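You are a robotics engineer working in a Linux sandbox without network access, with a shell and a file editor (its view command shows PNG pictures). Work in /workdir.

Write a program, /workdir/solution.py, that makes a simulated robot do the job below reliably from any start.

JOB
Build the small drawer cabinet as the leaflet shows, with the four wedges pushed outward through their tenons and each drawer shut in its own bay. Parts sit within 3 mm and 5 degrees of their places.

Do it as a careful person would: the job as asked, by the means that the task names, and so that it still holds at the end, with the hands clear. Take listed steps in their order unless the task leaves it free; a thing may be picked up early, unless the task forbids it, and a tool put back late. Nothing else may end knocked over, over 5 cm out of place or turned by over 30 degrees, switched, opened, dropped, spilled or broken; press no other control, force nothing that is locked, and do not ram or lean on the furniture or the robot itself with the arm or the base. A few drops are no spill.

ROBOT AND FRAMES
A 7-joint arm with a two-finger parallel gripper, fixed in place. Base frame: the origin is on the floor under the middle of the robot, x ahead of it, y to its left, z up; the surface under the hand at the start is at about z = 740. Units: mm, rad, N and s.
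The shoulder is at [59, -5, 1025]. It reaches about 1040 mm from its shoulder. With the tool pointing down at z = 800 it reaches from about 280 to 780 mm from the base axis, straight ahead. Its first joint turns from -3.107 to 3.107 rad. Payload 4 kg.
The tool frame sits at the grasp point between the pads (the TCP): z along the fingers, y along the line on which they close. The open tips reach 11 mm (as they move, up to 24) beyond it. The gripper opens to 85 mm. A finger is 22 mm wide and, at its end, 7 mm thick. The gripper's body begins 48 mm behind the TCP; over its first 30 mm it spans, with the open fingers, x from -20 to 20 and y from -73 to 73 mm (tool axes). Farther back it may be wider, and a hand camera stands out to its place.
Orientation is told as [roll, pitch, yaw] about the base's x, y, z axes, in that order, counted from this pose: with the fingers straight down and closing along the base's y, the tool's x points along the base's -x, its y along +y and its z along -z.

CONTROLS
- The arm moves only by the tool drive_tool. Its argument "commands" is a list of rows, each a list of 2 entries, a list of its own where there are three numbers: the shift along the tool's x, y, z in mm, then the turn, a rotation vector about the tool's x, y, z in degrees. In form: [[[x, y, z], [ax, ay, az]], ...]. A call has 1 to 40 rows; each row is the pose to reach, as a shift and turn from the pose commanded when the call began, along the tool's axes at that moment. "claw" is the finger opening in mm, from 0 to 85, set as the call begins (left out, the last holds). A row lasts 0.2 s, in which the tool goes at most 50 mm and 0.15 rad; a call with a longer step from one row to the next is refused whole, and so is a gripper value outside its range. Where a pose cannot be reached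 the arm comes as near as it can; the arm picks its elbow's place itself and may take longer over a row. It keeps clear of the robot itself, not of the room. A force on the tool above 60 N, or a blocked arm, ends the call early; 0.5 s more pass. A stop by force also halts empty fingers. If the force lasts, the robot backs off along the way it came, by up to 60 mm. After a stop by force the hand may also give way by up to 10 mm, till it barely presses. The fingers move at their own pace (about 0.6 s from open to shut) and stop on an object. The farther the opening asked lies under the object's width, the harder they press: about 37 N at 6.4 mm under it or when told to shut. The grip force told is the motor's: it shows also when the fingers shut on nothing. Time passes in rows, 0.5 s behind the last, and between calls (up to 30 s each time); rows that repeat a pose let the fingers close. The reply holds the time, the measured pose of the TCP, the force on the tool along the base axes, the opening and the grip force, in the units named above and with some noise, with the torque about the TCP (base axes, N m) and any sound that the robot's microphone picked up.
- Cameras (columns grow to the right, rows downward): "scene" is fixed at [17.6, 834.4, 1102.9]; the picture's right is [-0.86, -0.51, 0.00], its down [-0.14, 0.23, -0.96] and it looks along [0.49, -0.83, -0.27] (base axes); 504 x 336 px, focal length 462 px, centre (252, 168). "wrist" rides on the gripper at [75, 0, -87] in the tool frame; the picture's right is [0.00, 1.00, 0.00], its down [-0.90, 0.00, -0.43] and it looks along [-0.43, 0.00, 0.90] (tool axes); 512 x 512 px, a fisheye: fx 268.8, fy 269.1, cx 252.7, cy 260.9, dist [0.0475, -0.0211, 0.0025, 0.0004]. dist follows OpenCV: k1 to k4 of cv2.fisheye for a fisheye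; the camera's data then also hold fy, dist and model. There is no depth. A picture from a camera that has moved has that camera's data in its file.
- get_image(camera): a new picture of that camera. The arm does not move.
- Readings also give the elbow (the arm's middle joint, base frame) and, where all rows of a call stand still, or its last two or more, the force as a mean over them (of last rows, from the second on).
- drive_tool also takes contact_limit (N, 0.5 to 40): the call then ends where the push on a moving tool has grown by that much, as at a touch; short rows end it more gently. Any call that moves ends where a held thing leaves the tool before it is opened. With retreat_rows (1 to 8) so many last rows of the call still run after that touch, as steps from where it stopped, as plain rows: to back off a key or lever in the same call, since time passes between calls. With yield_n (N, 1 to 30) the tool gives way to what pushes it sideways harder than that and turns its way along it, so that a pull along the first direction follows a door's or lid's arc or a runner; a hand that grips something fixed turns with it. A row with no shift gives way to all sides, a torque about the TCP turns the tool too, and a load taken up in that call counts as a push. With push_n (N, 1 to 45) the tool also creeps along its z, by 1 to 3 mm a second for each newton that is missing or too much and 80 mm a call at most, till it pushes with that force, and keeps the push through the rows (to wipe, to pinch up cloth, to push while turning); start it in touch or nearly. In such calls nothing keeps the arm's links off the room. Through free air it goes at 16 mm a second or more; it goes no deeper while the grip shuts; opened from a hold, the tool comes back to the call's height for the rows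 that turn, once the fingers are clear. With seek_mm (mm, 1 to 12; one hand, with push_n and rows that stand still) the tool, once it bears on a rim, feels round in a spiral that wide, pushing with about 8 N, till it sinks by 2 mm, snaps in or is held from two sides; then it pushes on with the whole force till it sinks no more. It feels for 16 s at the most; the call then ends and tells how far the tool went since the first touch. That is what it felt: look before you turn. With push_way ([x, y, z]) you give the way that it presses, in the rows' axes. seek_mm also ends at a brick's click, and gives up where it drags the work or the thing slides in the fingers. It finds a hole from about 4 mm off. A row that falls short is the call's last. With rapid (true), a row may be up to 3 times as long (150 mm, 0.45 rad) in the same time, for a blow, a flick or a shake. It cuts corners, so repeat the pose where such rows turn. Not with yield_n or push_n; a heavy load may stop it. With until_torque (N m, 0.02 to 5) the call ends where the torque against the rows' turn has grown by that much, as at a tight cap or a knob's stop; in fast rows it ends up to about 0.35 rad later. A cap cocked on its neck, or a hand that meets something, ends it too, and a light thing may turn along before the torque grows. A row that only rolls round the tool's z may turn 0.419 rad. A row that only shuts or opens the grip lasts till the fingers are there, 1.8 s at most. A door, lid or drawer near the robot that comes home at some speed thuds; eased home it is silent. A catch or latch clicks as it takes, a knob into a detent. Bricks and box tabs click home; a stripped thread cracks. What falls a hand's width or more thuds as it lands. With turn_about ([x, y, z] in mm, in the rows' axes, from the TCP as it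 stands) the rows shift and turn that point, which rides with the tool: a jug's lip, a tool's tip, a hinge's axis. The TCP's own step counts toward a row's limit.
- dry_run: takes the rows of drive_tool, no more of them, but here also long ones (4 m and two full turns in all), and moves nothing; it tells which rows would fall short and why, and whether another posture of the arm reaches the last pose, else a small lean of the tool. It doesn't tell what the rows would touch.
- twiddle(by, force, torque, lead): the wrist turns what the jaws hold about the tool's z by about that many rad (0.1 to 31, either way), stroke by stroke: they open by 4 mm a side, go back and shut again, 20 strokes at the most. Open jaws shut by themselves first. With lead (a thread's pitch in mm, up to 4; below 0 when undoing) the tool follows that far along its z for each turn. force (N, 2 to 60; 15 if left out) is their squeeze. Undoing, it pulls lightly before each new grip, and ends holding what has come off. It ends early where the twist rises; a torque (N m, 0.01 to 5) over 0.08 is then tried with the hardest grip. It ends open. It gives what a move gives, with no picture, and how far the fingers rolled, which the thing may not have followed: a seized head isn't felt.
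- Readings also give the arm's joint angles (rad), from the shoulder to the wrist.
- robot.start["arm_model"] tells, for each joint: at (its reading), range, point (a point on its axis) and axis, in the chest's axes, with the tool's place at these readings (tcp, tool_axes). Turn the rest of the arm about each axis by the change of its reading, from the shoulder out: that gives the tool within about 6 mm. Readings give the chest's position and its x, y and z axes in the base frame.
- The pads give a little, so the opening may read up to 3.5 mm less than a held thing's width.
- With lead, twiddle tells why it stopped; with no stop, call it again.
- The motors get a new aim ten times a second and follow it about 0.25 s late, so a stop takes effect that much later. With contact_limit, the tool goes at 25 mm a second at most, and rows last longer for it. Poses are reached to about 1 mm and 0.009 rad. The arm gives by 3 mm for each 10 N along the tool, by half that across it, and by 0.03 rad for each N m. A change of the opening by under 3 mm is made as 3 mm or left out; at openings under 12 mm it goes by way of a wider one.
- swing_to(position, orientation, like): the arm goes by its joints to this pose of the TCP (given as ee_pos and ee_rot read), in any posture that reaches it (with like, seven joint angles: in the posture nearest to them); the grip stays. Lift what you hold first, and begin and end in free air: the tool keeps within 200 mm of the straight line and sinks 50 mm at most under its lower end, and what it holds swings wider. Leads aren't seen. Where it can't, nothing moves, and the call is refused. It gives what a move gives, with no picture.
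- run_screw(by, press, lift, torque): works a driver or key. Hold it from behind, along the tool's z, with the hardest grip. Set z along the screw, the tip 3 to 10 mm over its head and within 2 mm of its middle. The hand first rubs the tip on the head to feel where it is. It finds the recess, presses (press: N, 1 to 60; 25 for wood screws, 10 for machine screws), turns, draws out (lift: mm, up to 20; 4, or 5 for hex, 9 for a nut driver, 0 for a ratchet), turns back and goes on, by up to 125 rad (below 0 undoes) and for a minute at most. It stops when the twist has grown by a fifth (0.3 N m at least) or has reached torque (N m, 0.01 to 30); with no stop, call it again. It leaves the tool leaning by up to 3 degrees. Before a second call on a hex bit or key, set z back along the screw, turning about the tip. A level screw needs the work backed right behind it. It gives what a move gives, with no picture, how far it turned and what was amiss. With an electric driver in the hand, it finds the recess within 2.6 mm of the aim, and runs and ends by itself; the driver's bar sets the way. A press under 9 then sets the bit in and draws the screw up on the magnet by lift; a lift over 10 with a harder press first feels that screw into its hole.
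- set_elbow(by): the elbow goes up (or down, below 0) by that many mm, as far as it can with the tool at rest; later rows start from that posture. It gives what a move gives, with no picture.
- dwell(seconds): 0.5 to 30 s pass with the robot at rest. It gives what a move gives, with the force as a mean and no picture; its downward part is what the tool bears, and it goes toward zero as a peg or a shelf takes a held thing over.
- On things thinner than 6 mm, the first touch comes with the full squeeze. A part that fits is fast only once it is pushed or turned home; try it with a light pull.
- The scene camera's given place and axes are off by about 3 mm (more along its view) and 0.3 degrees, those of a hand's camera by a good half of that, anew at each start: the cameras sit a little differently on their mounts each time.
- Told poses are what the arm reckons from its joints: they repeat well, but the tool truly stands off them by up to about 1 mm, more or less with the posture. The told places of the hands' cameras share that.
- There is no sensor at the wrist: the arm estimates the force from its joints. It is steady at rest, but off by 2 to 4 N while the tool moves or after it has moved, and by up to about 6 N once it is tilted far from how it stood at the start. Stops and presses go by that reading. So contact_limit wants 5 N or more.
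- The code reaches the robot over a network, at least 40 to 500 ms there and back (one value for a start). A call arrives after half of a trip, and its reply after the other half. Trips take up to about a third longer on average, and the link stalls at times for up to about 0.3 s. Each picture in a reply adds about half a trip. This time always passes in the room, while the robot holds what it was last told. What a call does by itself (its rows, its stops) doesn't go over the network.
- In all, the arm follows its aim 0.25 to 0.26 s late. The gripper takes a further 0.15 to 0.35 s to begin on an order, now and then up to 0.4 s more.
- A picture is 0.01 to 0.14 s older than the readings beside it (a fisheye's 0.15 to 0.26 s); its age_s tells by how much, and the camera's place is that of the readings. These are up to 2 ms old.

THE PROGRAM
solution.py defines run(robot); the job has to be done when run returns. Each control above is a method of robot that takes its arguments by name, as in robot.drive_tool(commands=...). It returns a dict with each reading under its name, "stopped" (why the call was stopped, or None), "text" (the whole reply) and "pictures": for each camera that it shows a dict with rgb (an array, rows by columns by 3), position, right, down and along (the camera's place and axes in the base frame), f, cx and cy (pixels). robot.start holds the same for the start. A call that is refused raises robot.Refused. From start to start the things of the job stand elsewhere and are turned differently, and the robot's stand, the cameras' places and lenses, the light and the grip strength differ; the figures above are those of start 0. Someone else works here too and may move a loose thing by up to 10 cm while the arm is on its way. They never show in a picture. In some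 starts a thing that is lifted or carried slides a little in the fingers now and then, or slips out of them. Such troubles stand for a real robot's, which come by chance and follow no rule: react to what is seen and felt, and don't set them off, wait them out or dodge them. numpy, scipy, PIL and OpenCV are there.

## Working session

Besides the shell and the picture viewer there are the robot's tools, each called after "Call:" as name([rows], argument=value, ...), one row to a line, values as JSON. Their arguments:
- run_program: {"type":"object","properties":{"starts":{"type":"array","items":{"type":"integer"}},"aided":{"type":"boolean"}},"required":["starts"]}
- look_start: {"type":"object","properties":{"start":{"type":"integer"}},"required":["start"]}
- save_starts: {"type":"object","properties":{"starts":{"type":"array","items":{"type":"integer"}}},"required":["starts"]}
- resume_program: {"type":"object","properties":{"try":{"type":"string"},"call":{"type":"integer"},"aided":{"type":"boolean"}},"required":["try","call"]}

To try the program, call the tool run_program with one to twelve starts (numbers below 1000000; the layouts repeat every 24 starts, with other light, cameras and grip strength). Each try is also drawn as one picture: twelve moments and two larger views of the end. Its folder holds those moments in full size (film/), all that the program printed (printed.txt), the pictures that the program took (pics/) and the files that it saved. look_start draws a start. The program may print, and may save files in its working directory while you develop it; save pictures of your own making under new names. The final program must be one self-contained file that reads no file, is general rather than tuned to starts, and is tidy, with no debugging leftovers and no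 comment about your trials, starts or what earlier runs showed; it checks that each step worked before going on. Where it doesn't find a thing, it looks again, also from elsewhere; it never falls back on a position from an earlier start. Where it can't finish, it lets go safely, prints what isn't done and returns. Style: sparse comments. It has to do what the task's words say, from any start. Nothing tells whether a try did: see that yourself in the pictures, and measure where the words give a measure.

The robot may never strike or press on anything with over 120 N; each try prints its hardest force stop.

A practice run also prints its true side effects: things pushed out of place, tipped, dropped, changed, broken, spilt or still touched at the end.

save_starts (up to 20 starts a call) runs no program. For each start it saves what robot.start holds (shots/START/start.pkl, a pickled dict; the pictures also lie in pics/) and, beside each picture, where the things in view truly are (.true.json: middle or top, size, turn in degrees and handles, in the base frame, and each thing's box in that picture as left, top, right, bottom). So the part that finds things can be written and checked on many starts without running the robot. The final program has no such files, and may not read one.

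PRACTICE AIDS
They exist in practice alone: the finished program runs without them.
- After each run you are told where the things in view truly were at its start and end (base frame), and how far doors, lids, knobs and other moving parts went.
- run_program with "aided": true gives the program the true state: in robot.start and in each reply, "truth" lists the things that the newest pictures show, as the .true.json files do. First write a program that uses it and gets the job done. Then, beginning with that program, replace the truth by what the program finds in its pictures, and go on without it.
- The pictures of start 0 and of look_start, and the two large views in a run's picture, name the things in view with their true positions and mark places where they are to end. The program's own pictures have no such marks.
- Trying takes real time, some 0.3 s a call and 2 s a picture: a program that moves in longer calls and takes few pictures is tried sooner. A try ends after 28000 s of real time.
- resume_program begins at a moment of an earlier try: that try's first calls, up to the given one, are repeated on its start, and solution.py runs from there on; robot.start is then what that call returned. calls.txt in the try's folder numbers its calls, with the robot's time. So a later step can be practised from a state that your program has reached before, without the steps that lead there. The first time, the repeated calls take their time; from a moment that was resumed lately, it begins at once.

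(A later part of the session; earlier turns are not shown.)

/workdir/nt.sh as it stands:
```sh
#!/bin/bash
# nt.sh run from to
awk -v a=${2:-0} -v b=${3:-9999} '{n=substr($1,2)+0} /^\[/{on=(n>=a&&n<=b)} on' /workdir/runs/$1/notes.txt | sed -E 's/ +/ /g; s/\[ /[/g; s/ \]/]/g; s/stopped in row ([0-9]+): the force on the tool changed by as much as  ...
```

```bash
cd /workdir && for s in 38 43 45; do echo "=== $s"; W=170 ./nt.sh 038_start$s 0 999 | grep -v "follow\|^.[0-9]* [0-9]*. cabinet" | head -42; done
```

```text
=== 38
[4 8] calibrated 0.94 [1.71 -1.33 -1.7 0.07 0.1 0.]
[8 13] find kit [(0.53, 0.7, 0.7), (0.42, 0.3, 0.3), (0.34, 0.27, 0.27), (0.26, 0.08, 0.08)]
[16 25] find plinth [(0.9, 0.62, 0.62), (0.51, 0.79, 0.79), (0.49, 0.34, 0.34)]
[18 29] inspect plinth 0.63 0.11 
[18 29] height 727.9276953606737
[18 29] find top [(0.51, 0.23, 0.23), (0.39, 0.24, 0.24), (0.3, 0.27, 0.27)]
[18 29] find shelf [(0.44, 0.33, 0.32), (0.4, 0.18, 0.04), (0.3, 0.43, 0.57), (0.3, 0.46, 0.61), (0.26, 0.22, 0.08)]
[18 29] find blue drawer [(0.94, 0.48, 0.54)]
[18 29] find red drawer [(0.74, 0.46, 0.49)]
[18 29] find yellow drawer [(0.87, 0.42, 0.56), (0.41, 0.28, 0.42)]
[18 29] find wedge [(0.95, 0.59, 0.76), (0.81, 0.53, 0.66), (0.8, 0.4, 0.51), (0.79, 0.55, 0.66), (0.74, 0.4, 0.49), (0.73, 0.41, 0.51), (0.71, 0.44, 0.54), (0.71, 0.35, 
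[19 38] elbow 36 1 [-0.46 1.08 -0.64 1.33 0.05 0.36 0.88] [-0.17 0.97 -0.05 1.35 -1 0.53 1.63] [0.57 -0.65 0.39 0.09 -0.13 0.03]
[27 51] find top []
[27 51] find shelf [(0.32, 0.31, 0.26), (0.26, 0.18, 0.11), (0.26, 0.26, 0.12), (0.26, 0.29, 0.18)]
[27 51] find wedge [(0.8, 0.4, 0.45), (0.76, 0.54, 0.54), (0.72, 0.45, 0.55)]
[33 60] find top []
[33 60] find shelf [(0.32, 0.31, 0.26)]
[33 60] find wedge [(0.72, 0.51, 0.68), (0.69, 0.3, 0.27), (0.63, 0.34, 0.34)]
[43 77] find top [(0.26, 0.11, 0.11)]
[43 77] find shelf [(0.32, 0.24, 0.22)]
[51 89] find top [(0.42, 0.19, 0.19), (0.33, 0.15, 0.15), (0.32, 0.25, 0.25)]
[51 89] find shelf [(0.39, 0.18, 0.04), (0.37, 0.14, 0.12)]
[51 89] TROUBLE not found: top, shelf, shelf ['survey', 'hunt']
[55 96] find kit [(0.53, 0.7, 0.7), (0.41, 0.29, 0.29), (0.33, 0.26, 0.26)]
[63 107] find plinth [(0.9, 0.61, 0.61), (0.49, 0.34, 0.34), (0.49, 0.31, 0.31)]
[65 111] inspect plinth 0.63 0.11 
[65 111] height 728.4502870717528
[65 111] find top [(0.29, 0.3, 0.3)]
[65 111] find shelf [(0.47, 0.34, 0.31), (0.26, 0.11, -0.02)]
[65 111] find blue drawer [(0.93, 0.5, 0.56)]
[65 111] find red drawer [(0.74, 0.48, 0.53)]
[65 111] find yellow drawer [(0.87, 0.42, 0.54), (0.42, 0.31, 0.43)]
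[65 111] find wedge [(0.94, 0.64, 0.83), (0.85, 0.55, 0.66), (0.81, 0.55, 0.68), (0.78, 0.39, 0.5), (0.76, 0.4, 0.5), (0.73, 0.44, 0.55), (0.73, 0.39, 0.49), (0.72, 0.4, 
[73 129] find top [(0.26, 0.29, 0.29)]
[73 129] find shelf [(0.33, 0.3, 0.25), (0.32, 0.19, 0.14), (0.27, 0.32, 0.32)]
[73 129] find wedge [(0.79, 0.44, 0.49), (0.77, 0.53, 0.52), (0.75, 0.45, 0.54)]
[81 140] find top [(0.26, 0.29, 0.29)]
[81 140] find shelf [(0.33, 0.3, 0.25)]
[81 140] find wedge [(0.73, 0.51, 0.67), (0.69, 0.29, 0.26), (0.66, 0.35, 0.35)]
[91 154] find top [(0.29, 0.26, 0.26)]
[91 154] find shelf [(0.35, 0.17, 0.14)]
[99 166] find top [(0.3, 0.27, 0.27), (0.25, 0.21, 0.21)]
=== 43
[4 11] calibrated 0.94 [-1.3 -0.35 -0.97 -0.02 0.01 0.02]
[8 16] find kit [(0.51, 0.69, 0.69), (0.48, 0.08, 0.08), (0.45, 0.29, 0.29), (0.42, 0.1, 0.1), (0.4, 0.1, 0.1), (0.38, 0.08, 0.08), (0.34, 0.21, 0.21), (0.26, 0.15, 0.15)
[16 29] find plinth [(0.87, 0.93, 0.93), (0.72, 0.65, 0.65), (0.51, 0.4, 0.4)]
[18 34] inspect plinth 0.97 0.18 
[18 34] height 740.0141277507889
[18 34] find top [(0.77, 0.93, 0.93), (0.44, 0.15, 0.15), (0.39, 0.26, 0.26)]
[18 34] find shelf [(0.68, 0.74, 0.88), (0.64, 0.79, 0.93), (0.36, 0.4, 0.38), (0.34, 0.15, 0.04), (0.34, 0.4, 0.4)]
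[18 34] find blue drawer [(0.75, 0.72, 0.62), (0.26, 0.33, 0.2)]
[18 34] find red drawer [(0.78, 0.71, 0.75)]
[18 34] find yellow drawer [(0.81, 0.76, 0.86)]
[18 34] find wedge [(0.92, 0.72, 0.92), (0.91, 0.71, 0.93), (0.9, 0.71, 0.93), (0.85, 0.69, 0.9), (0.51, 0.37, 0.34), (0.4, 0.55, 0.59), (0.35, 0.36, 0.3), (0.34, 0.39, 0
[18 34] left side [-117 0 24 0 0 0.] 
[18 34] right side [-67 0 24 0 0 0.] 
[18 34] back [295 73 6 0 0 0.] 
[18 34] divider [-15 0 10 0 0 0.] 
[18 34] divider [29 0 10 0 0 0.] 
[18 34] divider [73 0 10 0 0 0.] 
[18 34] divider [117 0 10 0 0 0.] 
[18 34] plinth [275.44 -30.44 0 0 0 13.77] 
[18 34] top [626.18 81.75 0 0 0 1.33] 
[18 34] shelf [604.73 -157.4 0 0 0 -1.84] 
[18 34] shelf [584.92 -37.81 0 0 0 -2.83] 
[18 34] blue drawer [198.22 262.01 0 0 0 155.54] 
[18 34] red drawer [11.64 -152.05 0 0 0 -8.4] 
[18 34] yellow drawer [92.53 -142.23 0 0 0 1.14] 
[18 34] wedge [387.89 -170.07 0 0 0 -109.63] 
[18 34] wedge [259.36 -158.08 0 0 0 -70.32] 
[18 34] wedge [324.69 -158.25 0 0 0 -40.93] 
[18 34] wedge [171.97 -163.59 0 0 0 44.77] 
[19 44] elbow 66 2 [-0.41 1.08 -0.85 1.52 0.05 0.72 1.52] [-0.03 0.89 -0.12 1.54 -0.8 0.92 2.16] [0.15 0.36 0.15 -0.08 -0.13 -0.01]
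[21 50] inspect wedge 0.68 0.28 
[22 53] elbow 30 1 [0.66 0.97 0.69 1.28 -0.48 1.43 0.37] [0.41 0.89 0.16 1.27 -0.11 1.34 0.08] [0.27 -0.11 -0.39 -0.16 0.03 0.14]
[24 60] inspect plinth 0.95 0.18 
[24 60] TROUBLE there is no good place for the plinth ['place_plinth']
[25 93] elbow 54 0 [-0.39 1.04 -0.78 1.52 -0.07 0.73 1.62] [0.01 0.88 -0.04 1.54 -0.86 0.95 2.2] [0.17 -0.14 -0.17 -0.1 -0.01 0.02]
[27 94] overlook 0.96 336 [0.03 0.3 0.02] 
[29 97] inspect plinth 0.95 0.18 
[29 97] TROUBLE there is no good place for the plinth ['place_plinth']
[31 129] overlook 0.93 336 [0.03 0.13 0.02] 
[33 131] inspect plinth 0.92 0.18 
[33 131] TROUBLE there is no good place for the plinth ['place_plinth']
[35 163] overlook 0.95 336 [-0.1 0.51 0.02] 
=== 45
[4 8] calibrated 0.93 [0.62 0.1 1.4 0.05 0.12 0.]
[8 12] find kit [(0.65, 0.68, 0.68), (0.48, 0.12, 0.12), (0.46, 0.22, 0.22), (0.45, 0.1, 0.1), (0.44, 0.06, 0.06), (0.42, 0.14, 0.14), (0.39, 0.1, 0.1), (0.38, 0.21, 0.21
[16 24] find plinth [(0.96, 0.94, 0.94), (0.93, 0.64, 0.64), (0.57, 0.36, 0.36)]
[18 29] inspect plinth 0.95 0.18 
[18 29] height 738.7956434477917
[18 29] find top [(0.95, 0.94, 0.94), (0.57, 0.22, 0.22), (0.55, 0.25, 0.25)]
[18 29] find shelf [(0.93, 0.79, 0.93), (0.92, 0.75, 0.9), (0.51, 0.45, 0.54), (0.5, 0.42, 0.49), (0.5, 0.42, 0.48)]
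[18 29] find blue drawer [(0.96, 0.67, 0.8)]
[18 29] find red drawer [(0.8, 0.71, 0.83)]
[18 29] find yellow drawer [(0.91, 0.7, 0.84)]
[18 29] find wedge [(0.99, 0.79, 1.01), (0.96, 0.66, 0.88), (0.95, 0.77, 0.97), (0.91, 0.76, 0.97), (0.73, 0.25, 0.16), (0.7, 0.21, 0.1), (0.69, 0.26, 0.14), (0.6, 0.32, 
[18 29] left side [-117 0 24 0 0 0.] 
[18 29] right side [-67 0 24 0 0 0.] 
[18 29] back [295 73 6 0 0 0.] 
[18 29] divider [-15 0 10 0 0 0.] 
[18 29] divider [29 0 10 0 0 0.] 
[18 29] divider [73 -0 10 0 0 0.] 
[18 29] divider [117 0 10 0 0 0.] 
[18 29] plinth [294.76 -52.27 0 0 0 0.01] 
[18 29] top [612.47 79.97 0 0 0 0.06] 
[18 29] shelf [580.59 -161.72 0 0 0 172.13] 
[18 29] shelf [558.17 -37.6 0 0 0 -3.75] 
[18 29] blue drawer [-153.05 -127.1 0 0 0 131.74] 
[18 29] red drawer [39.82 -169.14 0 0 0 -36.78] 
[18 29] yellow drawer [194.31 -180.09 0 0 0 -147.71] 
[18 29] wedge [385.45 -178.3 0 0 0 120.9] 
[18 29] wedge [211.27 186.73 0 0 0 134.75] 
[18 29] wedge [303.99 31.22 0 0 0 -93.62] 
[18 29] wedge [308.12 -139.94 0 0 0 106.58] 
[19 37] elbow 57 2 [-0.56 1.07 -0.8 1.48 -0.02 0.74 1.57] [-0.22 0.9 -0.14 1.5 -0.77 0.92 2.12] [0.27 -0.09 -0.2 -0.15 -0.13 -0.07]
[21 40] inspect wedge 0.62 0.24 
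[22 43] elbow 17 0 [0.52 0.95 0.54 1.23 -0.13 1.22 1.11] [0.29 0.91 0.07 1.22 0.24 1.23 0.85] [-0.61 -0.05 0.23 0.08 0 0.14]
[24 48] inspect wedge 0.74 0.22 
[25 51] elbow 28 1 [1.17 1.08 0.61 1.34 0 0.34 -0.91] [0.92 1.01 0.12 1.32 0.95 0.48 -1.6] [0.2 0.48 0.64 0.14 0.12 0.04]
[27 55] inspect wedge 0.8 0.24 
[28 58] elbow 43 1 [0 0.89 -0.76 1.55 0.98 0.71 -0.74] [0.36 0.75 -0.12 1.57 0.18 0.48 -0.15] [0.24 -0.24 -0.15 -0.14 -0.09 0.14]
[30 61] inspect plinth 0.94 0.18 
[30 61] site [294.97 -51.93 0 0 0 0.]
[31 70] elbow 111 7 [-0.67 1.22 -1.09 1.47 0.41 0.79 1.25] [-0.3 0.92 -0.27 1.49 -0.65 0.87 2.03] [0.01 -0.07 -0.17 -0 -0.09 -0.03]
[35 78] gripped plinth gap 59.1 off [-0.1 0.71 -2.85 -0.17 -0.11 0.3] F [-0.2 0.7 0.9]
[37 81] elbow 15 1 [0.62 0.99 0.53 1.1 -0.48 1.16 0.68] [0.45 0.96 0.13 1.09 -0.12 1.1 0.47] [0.26 0.07 0.45 0.11 0.11 0.07]
[39 83] held plinth 0.88 0.88 268 [-0.04 -0.96 2.16 -0.19 -0.08 0.01] [-0.04 -0.95 2.18 -0.18 -0.08 0.01] nominal 
```

```bash
cd /workdir && cat src/c_find.py
```

```text
# ---------------------------------------------------------------- finding things

def table_hue(views):
    """The commonest colour where the table should be."""
    points = grid(span(-900, 900, 15), span(-900, 900, 15), [TABLE])
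    points = points[np.abs(np.hypot(points[:, 0], points[:, 1]) - 680) < 220]
    hues = []
    for view in views:
        uv = view.project(points[np.linalg.norm(points - view.eye, axis=1) < 650])
        hues += list(view.sample(view.hues, uv)[view.sample(view.open, uv, False) > 0])
    hues = np.array(hues)
    tried = hues[::len(hues) // 150]
    alike = np.exp(-0.5 * (((tried[:, None] - hues) / (0.15, 0.03, 0.03)) ** 2).sum(-1))
    weight = alike[alike.sum(1).argmax()]
    return weight @ hues / weight.sum()


def likeness(colour, hues):
    """From -1 to 1, for hues taken against the table's: brightness, red over green, green over blue."""
    light, red, yellow = np.moveaxis(hues, -1, 0)
    tests = {'pale': [(yellow - 0.075) / 0.03, (light + yellow - 0.15) / 0.2, (0.21 - red) / 0.04],
             'brown': [(red - 0.14) / 0.04, (0.45 - red) / 0.08, (0.45 - yellow) / 0.1],
             'dark': [(red - 0.09) / 0.05, (0.55 - red) / 0.08, (0.15 + 0.6 * red - yellow) / 0.05, (0.3 - light) / 0.1],
             'blue': [(-red - 0.04) / 0.05, (-yellow - 0.15) / 0.08],
             'red': [(red - 0.37) / 0.06, (0.35 - yellow) / 0.1],
             'yellow': [(yellow - 0.38) / 0.08],
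             'brass': [(yellow - 0.25) / 0.15],
             'green': [(0.02 - red) / 0.08, (yellow - 0.1) / 0.05],
             'table': [(0.06 - np.abs(red)) / 0.02, (0.2 - np.abs(yellow)) / 0.02, (0.35 - light - yellow) / 0.1]}
    return np.clip(np.min(tests[colour], 0), -1, 1)


def redder(view, shape, T):
    """From 0 to 1: how sharply a convex shape's outline parts redder pixels from those round it."""
    hull = cv2.convexHull((16 * view.project(apply(T, shape.samples[:, :3]))).round().astype(np.int32))
    inside, kernel = cv2.fillConvexPoly(np.zeros_like(view.open), hull, 1, shift=4), np.ones((7, 7), np.uint8)
    bands = [view.hues[(band & view.open) > 0, 1] for band in (inside - cv2.erode(inside, kernel),
                                                              cv2.dilate(inside, kernel) - inside)]
    if min(map(len, bands)) < 20:
        return 0.33
    a, b = map(np.median, bands)
    inner, outer = (np.clip((band - (a + b) / 2) / max(0.04, (a - b) / 4), -1, 1).mean() for band in bands)
    return max(0.0, inner - outer) / 2


# colour, the outline's height, length and width, and the turns in which that outline looks the same
OUTLINES = {'kit': ('brown', 24, 280, 104, (0, 180)), 'plinth': ('pale', 24, 250, 110, (0, 180)),
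            'top': ('pale', 12, 250, 110, (0,)), 'shelf': ('pale', 9, 207, 76, (0, 180)),
            'wedge': ('dark', 9, 12, 48, (0, 180)),
            **{name: (name.split()[0], 25, 62, 82, (0, 90, 180, 270)) for name in DRAWERS}}

# what shows a part's front: its colour, where it lies and which way it looks
MARKS = {'plinth': ('green', grid(span(-110, 110, 20), [-55], [11]), -Y),
         'shelf': ('brown', grid(span(-80, 80, 20), [-36], [23]), Z),
         **dict.fromkeys(DRAWERS, ('brass', grid((-2, 2), (-51, -49), (15, 20)), None))}


class Finder:
    """Looks for things by their colours and outlines, and proves them by their edges."""

    def __init__(self, views):
        self.table, self.depth_doubt = table_hue(views), 4.0

    def colour_at(self, views, colour, points, known):
        """The likeness at the points, mostly from the nearest view; 0 where none shows them."""
        total, weights = np.zeros(len(points)), np.full(len(points), 1e-4)
        for view in views:
            distance = np.linalg.norm(points - view.eye, axis=1)
            near = np.flatnonzero(distance < 760)
            if len(near):
                uv = view.project(points[near])
                weight = (400 / distance[near]) ** 6 * view.sample(view.beside(known), uv, False)
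                total[near] += weight * likeness(colour, view.sample(view.hues, uv) - self.table)
                weights[near] += weight
        return total / weights

    def outlines(self, views, outline, area, known, count):
        colour, height, length, width = outline[:4]
        T, (x0, x1, y0, y1) = area
        cell = float(np.clip(min(length, width) / 20, 2, 5))
        xs, ys = np.arange(x0, x1, cell), np.arange(y0, y1, cell)
        image = self.colour_at(views, colour, apply(T, grid(xs, ys, [height])), known)
        image = np.maximum(image, 0).reshape(len(xs), len(ys)).astype(np.float32)
        reach = int(np.hypot(length, width) / 2 / cell) + 5
        offsets = grid(*[np.arange(-reach, reach + 1) * cell] * 2, [0])
        yaws, scores = np.arange(0, 180, 10 if length < 100 else 5), []
        for yaw in yaws:
            outside = (np.abs(apply(frame(yaw=-yaw), offsets)[:, :2]) - (length / 2, width / 2)).max(1)
            inner, ring = outside < -1, (outside > 2) & (outside < 10)
            kernel = (inner / inner.sum() - ring / ring.sum()).reshape(2 * reach + 1, -1)
            scores.append(cv2.filter2D(image, -1, kernel.astype(np.float32), borderType=cv2.BORDER_CONSTANT))
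        best, turn, found = np.max(scores, 0), np.argmax(scores, 0), []
        for _ in range(count):
            i, j = np.unravel_index(best.argmax(), best.shape)
            if best[i, j] > 0.25:
                found.append((best[i, j], T @ frame((xs[i], ys[j], 0), yaws[turn[i, j]])))
            cv2.circle(best, (int(j), int(i)), int(0.75 * min(max(length, width), 100) / cell), -1, -1)
        return found

    def shows(self, views, colour, points, solids, normal=None):
        """From -1 to 1: whether the visible ones among the points have a colour."""
        votes = []
        for view in views:
            seen = points[view.sees(points, solids) & (normal is None or unit(view.eye - points) @ normal > 0.18)]
            if len(seen):
                votes += list(likeness(colour, view.sample(view.hues, view.project(seen)) - self.table))
        return np.sum(votes) / (len(votes) + 2)

    def marked(self, views, kind, T, known):
        """About -1 to 1: how well a part's mark, a side's grooves or a wedge's outline agree with this pose."""
        if kind in GROOVES:
            fit = Fit(views, GROOVES[kind], T, spread(1, 1, 1, 0.5, 0.5, 0.5), known, coarse=False)
            return (3 * fit.score - 1) * (fit.count > 40)
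        if kind not in MARKS:
            return 3 * np.mean([redder(view, SHAPES[kind], T) for view in views]) - 1 if kind == 'wedge' else 0.0
        colour, points, normal = MARKS[kind]
        solids = Boxes([(T, box) for box in SHAPES[kind].boxes[:5]] + known)
        return self.shows(views, colour, apply(T, points), solids, normal if normal is None else T[:3, :3] @ normal)

    def best_views(self, views, points, known):
        solids, middle = Boxes(known), points.mean(0)
        worth = [view.sees(points, solids).mean() ** 2 / np.linalg.norm(view.eye - middle) for view in views]
        return [views[k] for k in np.argsort(worth)[::-1][:3] if worth[k] >= 0.45 * max(worth)]

    def prove(self, views, kind, T, known, reach=12.0):
        """The best fit near a pose, in any of the turns that its outline leaves open."""
        shape = SHAPES[kind]
        best = self.best_views(views, apply(T, grid(*np.linspace(shape.lo, shape.hi, 4).T[:2], [OUTLINES[kind][1]])), known)
        limits = spread(reach, reach, self.depth_doubt, 0, 0, 14 if OUTLINES[kind][2] < 100 else 5)
        fits = [Fit(best, shape, T @ frame(yaw=turn), limits, known) for turn in OUTLINES[kind][4]]
        merits = [fit.score + 0.15 * self.marked(best if kind == 'wedge' else views, kind, fit.T, known) for fit in fits]
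        fit = fits[np.argmax(merits)]
        fit.merit, fit.lead = max(merits), np.diff(sorted(merits + [0]))[-1]
        return fit

    def find(self, views, kind, area, known, tries=3):
        """The proven fits of an upright thing in an area, the likeliest first."""
        fits = [(worth, self.prove(views, kind, T, known))
                for worth, T in self.outlines(views, OUTLINES[kind], area, known, tries)]
        note('find', kind, [(round(float(w), 2), round(float(f.score), 2), round(float(f.merit), 2)) for w, f in fits])  # dbg
        plain, sharp = {'kit': (0, 0.33), 'plinth': (0.5, 0.5), 'top': (0.5, 0.55)}.get(kind, (0.6, 0.42))
        fits = [(worth + fit.merit, fit) for worth, fit in fits if fit.count > 30
                and (fit.merit > 0.65 if kind == 'wedge' else fit.score > sharp + 1.4 * max(0, plain - worth))]
        return [fit for _, fit in sorted(fits, key=lambda pair: -pair[0])]

    def leaflet(self, views, room, known):
        """Boxes for the board that leans at the back, slice by slice from where the bare table ends."""
        xs, ys, boxes = span(320, 840, 40), span(110, 450, 5), []
        bare = self.colour_at(views, 'table', apply(room, grid(xs, ys, [0])), known).reshape(len(xs), -1)
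        for x, row in zip(xs, bare):
            covered = (np.convolve(row < -0.3, np.ones(14), 'valid') > 9) & (row[:-13] < -0.3)
            if covered.any() or np.mean(row > 0.3) < 0.5:
                y = ys[covered.argmax()] if covered.any() else max(160, ys[row > 0.3].max(initial=0))
                boxes.append((room @ frame((x, y, 0), rot=spin(-X * np.pi / 6)), (-35, 35, 0, 170, 0, 310)))
        return boxes


# ---------------------------------------------------------------- finding what lies anyhow

class Ridges:
    """All edges in a picture: for each pixel on one its ray, its plane through the eye, and the step in colour."""

    def __init__(self, view):
        dx, dy = (cv2.Sobel(view.tones, -1, *order) * np.float32([0.25, 0.6, 0.3]) for order in ((1, 0), (0, 1)))
        xx, xy, yy = (cv2.GaussianBlur((a * b).sum(-1), (0, 0), 0.6) for a, b in ((dx, dx), (dx, dy), (dy, dy)))
        angle, least = np.arctan2(2 * xy, xx - yy) / 2, 2.5 + 0.05 * view.tones[..., 0]
        across = np.stack([np.cos(angle), np.sin(angle)], -1)
        step = dx * across[..., :1] + dy * across[..., 1:]
        g, uv = np.linalg.norm(step, axis=-1), np.moveaxis(np.indices(angle.shape)[::-1], 0, -1)
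        left, right = (view.sample(g, uv + k * across) for k in (-1, 1))
        on = (g > np.maximum(least, np.maximum(left, right))) & (view.open > 0)
        uv = (uv + across * ((right - left) / (2 * (2 * g - left - right) + 1e-6))[..., None])[on]
        self.view, self.rays, self.steps = view, view.rays(uv), (step / least[..., None])[on] * (0.5, 1, 1)
        self.planes = unit(np.cross(self.rays, view.rays(uv + across[on][:, ::-1] * (1, -1))))
        _, labels = cv2.distanceTransformWithLabels(np.uint8(~on), cv2.DIST_L2, 3, labelType=cv2.DIST_LABEL_PIXEL)
        self.nearest = np.float32(labels - 1)

    def agree(self, points, planes, steps):
        """From 0 to 1: whether edges like the given ones show at the points."""
        view = self.view
        k = view.sample(self.nearest, view.project(points), False).astype(int)
        rays, alike = unit(points - view.eye), (self.planes[k] * planes).sum(-1)
        off = (rays * self.planes[k]).sum(-1) ** 2 / 0.8 ** 2 + ((rays - self.rays[k]) ** 2).sum(-1) / 1.8 ** 2
        other = self.steps[k] * np.sign(alike)[..., None]
        same = 2 * (other * steps).sum(-1) / (other ** 2 + steps ** 2).sum(-1)
        return np.exp(-0.5 * off * view.lens[0] ** 2 - (1 - alike ** 2) / 0.3) * np.maximum(0.3 + 0.7 * same, 0)


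def edge_cloud(views, point, reach, solids):
    """Points on the edges that pictures taken side by side show round a point, but for those of known solids."""
    ridges, cloud = [Ridges(view) for view in views], [np.zeros((0, 3))]
    for first in ridges[:3]:
        eye = first.view.eye
        depths = 1 / np.linspace(1 / (np.linalg.norm(point - eye) + reach + 60), 1 / 85, 220)
        near = np.flatnonzero(np.linalg.norm(np.cross(first.rays, point - eye), axis=1) < reach)[::2]
        for pick in np.split(near[:, None], range(500, len(near), 500)) if len(near) else ():
            points = eye + first.rays[pick] * depths[:, None]
            votes = np.mean([other.agree(points, first.planes[pick], first.steps[pick])
                             for other in ridges if other is not first], 0) * (points[..., 2] > TABLE - 8)
            best = points[np.arange(len(points)), votes.argmax(1)][votes.max(1) > 0.46]
            cloud.append(best[solids.distance(best).min(0) > 3.5])
    cloud = np.vstack(cloud)
    cloud = cloud[cKDTree(cloud).query_ball_point(cloud, 3.5, return_length=True) > 3]
    cell = np.unique(np.floor(cloud / 2), axis=0, return_inverse=True)[1].ravel()
    return np.stack([np.bincount(cell, values) / np.bincount(cell) for values in cloud.T], 1)


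def straight_runs(points, count):
    """The two ends of each of the longest straight runs among points."""
    random, runs = np.random.default_rng(0), []
    for _ in range(count):
        pairs = points[cKDTree(points).query_pairs(25, output_type='ndarray')]
        pairs = pairs[np.linalg.norm(pairs[:, 0] - pairs[:, 1], axis=1) > 8]
        if not len(pairs):
            break
        a, b = np.moveaxis(pairs[random.integers(len(pairs), size=300), None], 2, 0)
        on = np.linalg.norm(np.cross(points - a, unit(b - a)), axis=-1) < 1.3
        on = max(on & (np.linalg.norm(points - a, axis=-1) < 60), key=np.sum)
        for _ in range(3):
            middle = points[on].mean(0)
            way = np.linalg.svd(points[on] - middle, full_matrices=False)[2][0]
            along, off = (points - middle) @ way, np.linalg.norm(np.cross(points - middle, way), axis=1)
            near = off <= max(1.5, off.min())
            pieces = np.sort(along[near])
            piece = max(np.split(pieces, np.flatnonzero(np.diff(pieces) > 14) + 1), key=len)
            on = near & (along >= piece[0]) & (along <= piece[-1])
        if len(piece) > 4 and np.ptp(piece) > 12:
            runs.append(middle + np.outer(piece[[0, -1]], way))
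        points = points[~on]
    return runs


def axes_along(way):
    across = unit(np.cross(way, np.eye(3)[np.abs(way).argmin()]))
    return np.column_stack([unit(way), across, np.cross(unit(way), across)])


def distinct(poses, point, shift, turn, count):
    """The first poses that differ from all before them."""
    found = []
    for T in poses:
        if len(found) < count and not any(np.less(apart(T, other, point), (shift, turn)).all() for other in found):
            found.append(T)
    return found


class Wireframe:
    """A shape's edges, to be laid on points in space."""

    def __init__(self, shape):
        self.shape, self.lines = shape, np.array(sorted(shape.lines))
        self.tree = cKDTree(np.vstack([np.linspace(a, b, int(np.linalg.norm(b - a)) + 2) for a, b in self.lines]))

    def explains(self, T, points):
        """About how many of the points lie on an edge. There may be many poses at once."""
        local = (points - T[..., None, :3, 3]) @ T[..., :3, :3]
        return np.exp(-0.5 * (self.tree.query(local, distance_upper_bound=6)[0] / 1.8) ** 2).sum(-1)

    def settle(self, T, points):
        for _ in range(12):
            local = apply(inv(T), points)
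            gaps, nearest = self.tree.query(local)
            weights = np.exp(-0.5 * (gaps / 2.5) ** 2) + 1e-9
            pair = local, self.tree.data[nearest]
            a, b = (np.average(p, 0, weights) for p in pair)
            u, _, v = np.linalg.svd((pair[0] - a).T * weights @ (pair[1] - b))
            R = u * (1, 1, np.linalg.det(u @ v)) @ v
            T = T @ frame(a - R @ b, rot=R)
        return T

    def along(self, run, cloud):
        """The poses with an edge along a run that explain most of the cloud."""
        length, poses = np.linalg.norm(run[1] - run[0]), [np.zeros((0, 4, 4))]
        points = cloud[np.linalg.norm(cloud - run.mean(0), axis=1) < max(length, self.shape.size)]
        rolls = axes_along(run[1] - run[0]) @ spin(np.outer(np.radians(range(0, 360, 12)), X))
        for a, b in self.lines:
            spare = np.linalg.norm(b - a) - length
            slides = np.linspace(-spare / 2, spare / 2, min(4, int(spare / 5)) + 1) if spare > 5 else [0]
            for slide in slides if -9 < spare < 1.5 * length + 10 else ():
                T = np.tile(np.eye(4), (len(rolls), 1, 1))
                T[:, :3, :3] = rolls @ axes_along(b - a).T
                T[:, :3, 3] = run.mean(0) - T[:, :3, :3] @ ((a + b) / 2 + slide * unit(b - a))
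                poses.append(T[(T[:, 2, :3] @ self.shape.corners.T).min(1) + T[:, 2, 3] > TABLE - 8])
        poses = np.concatenate(poses)
        best = np.argsort(-self.explains(poses, points[::len(points) // 60 + 1]))[:400]
        return [self.settle(T, points) for T in distinct(poses[best], self.shape.middle, 8, 20, 10)]

    def lookalikes(self, T):
        """The poses in which the shape fills about the same room."""
        extent = np.ptp(self.tree.data, axis=0)
        middle = self.tree.data.min(0) + extent / 2
        return [T @ frame(middle - R @ middle, rot=R) for R in Rotation.create_group('O').as_matrix().round()
                if np.abs(np.abs(R) @ extent - extent).max() < 8]


class Sighting:
    """Pictures from places side by side, searched for a part. It may reach into known solids only at its slots."""

    def __init__(self, finder, views, kind, point, reach, known, solids, slots):
        self.finder, self.views, self.kind, self.known, self.solids = finder, views, kind, known, solids
        self.shape, self.wires = FALLEN[kind], Wireframe(FALLEN[kind])
        self.cloud, self.turn = edge_cloud(views, point, reach, solids), min(8, 700 / self.shape.size)
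        self.slots = [T for T in slots if np.linalg.norm((T[:3, 3] - point)[:2]) < reach]
        self.holes = Boxes([(T, box) for T in slots for box in self.shape.boxes])

    def rate(self, T, limits, coarse=False, bonus=0.0):
        """A fit with its merit: by its edges in the pictures and in space, its colour and how it lies."""
        fit = Fit(self.views, self.shape, T, limits, self.known, coarse=coarse)
        balls, kind = moved_balls(fit.T, self.shape.balls()), self.kind
        free = balls[self.holes.distance(balls[:, :3]).min(0, initial=9) > 2]
        sunk, afloat = -self.solids.clearance(free) if len(free) else 0, self.solids.clearance(balls)
        colour = 0.5 if kind in EDGE_ON else self.finder.shows(
            self.views, OUTLINES.get(kind, ['pale'])[0], balls[:, :3], Boxes(self.known))
        fit.bonus = bonus
        fit.merit = (fit.score * fit.count / (fit.count + 50) + bonus - 0.02 * max(0, sunk - 2.5, afloat - 3)
                     + 0.35 * np.tanh(self.wires.explains(fit.T, self.cloud) / self.shape.size)
                     + min(0.2 * colour, 0.7 * colour)
                     + 0.12 * self.finder.marked(self.views, kind, fit.T, self.known))
        return fit

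    def right_way_up(self, T):
        """A plain plate is the same whichever way it is turned over."""
        poses = self.wires.lookalikes(T) if self.kind in EDGE_ON else [T]
        return max(poses, key=lambda T: T[2, :3] @ (-0.3, 0.6, 1))

    def rested(self, T):
        """The fit of a pose that is set straight and laid on what is under it, if it is near to that."""
        up = min((rest[2, :3] for rest in RESTS[self.kind]), key=lambda up: lean_of(T, up))
        if lean_of(T, up) < 15:
            T = nudged(T, np.r_[0, 0, 0, unit(np.cross(up, T[2, :3])) * np.radians(lean_of(T, up))], self.shape.middle)
            T = Fit(self.views, self.shape, T, sliding(T, 4, 5, self.turn), self.known).T
            poses = [shifted(T, Z * rise) for rise in span(-4, 3.5, 0.25)]
            clear = np.argmax([self.solids.clearance(moved_balls(T, self.shape.balls())) > -0.1 for T in poses])
            if clear:
                yield self.rate(poses[clear], sliding(T, 3, 0, self.turn), bonus=0.05 + 0.02 * (up[2] > 0.9))

    def check(self, fit):
        """A fit from any sighting, as this one shows it."""
        return self.rate(fit.T, sliding(fit.T, 3, 0, 3) if fit.bonus else spread(2, 2, 2, 2, 2, 2), True, fit.bonus)

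    def likeliest(self, guesses=()):
        """A few ways in which the part may lie here, the likeliest first."""
        shape, tried = self.shape, []
        poses = [self.right_way_up(T) for run in straight_runs(self.cloud, 16) for T in self.wires.along(run, self.cloud)]
        poses.sort(key=lambda T: -self.wires.explains(T, self.cloud))
        for T in distinct(poses, shape.middle, 4, 10, 200):
            if (sum(apart(T, other, shape.middle)[0] < shape.size / 2 for other in tried) < 10
                    and self.solids.clearance(moved_balls(T, shape.balls())) < 10):
                tried.append(T)
        loose = spread(3, 3, 3, *[self.turn] * 3)
        fits = [self.rate(T, loose) for T in tried[:60]] + [self.rate(T, loose, True) for T in guesses]
        for T in self.slots:
            fits += [self.rate(T, sliding(T, 2, 1, 2), bonus=0.05)]
            if self.kind == 'divider':
                fits += [self.rate(shifted(T, 6 * Z), spread(2, 6, 8, 14, 2, 2), True)]
            if self.kind in GROOVES:
                fits += [self.rate(T @ frame(rot=spin(Y * lean)), spread(3, 2, 3, 2, 4, 2), True)
                         for lean in np.radians([-20, -13, -6, 6, 13, 20])]
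        fits.sort(key=lambda fit: -fit.merit)
        for best in [fit.T for fit in fits[:3]] + list(guesses[:1]):
            for T in [best] if self.kind in EDGE_ON else self.wires.lookalikes(best):
                fits += [self.rate(T, loose, True), *self.rested(T)]
        fits.sort(key=lambda fit: -fit.merit)
        poses = distinct([fit.T for fit in fits], shape.middle, 3, 5, 5)
        return [fit for fit in fits if any(fit.T is T for T in poses)]
```

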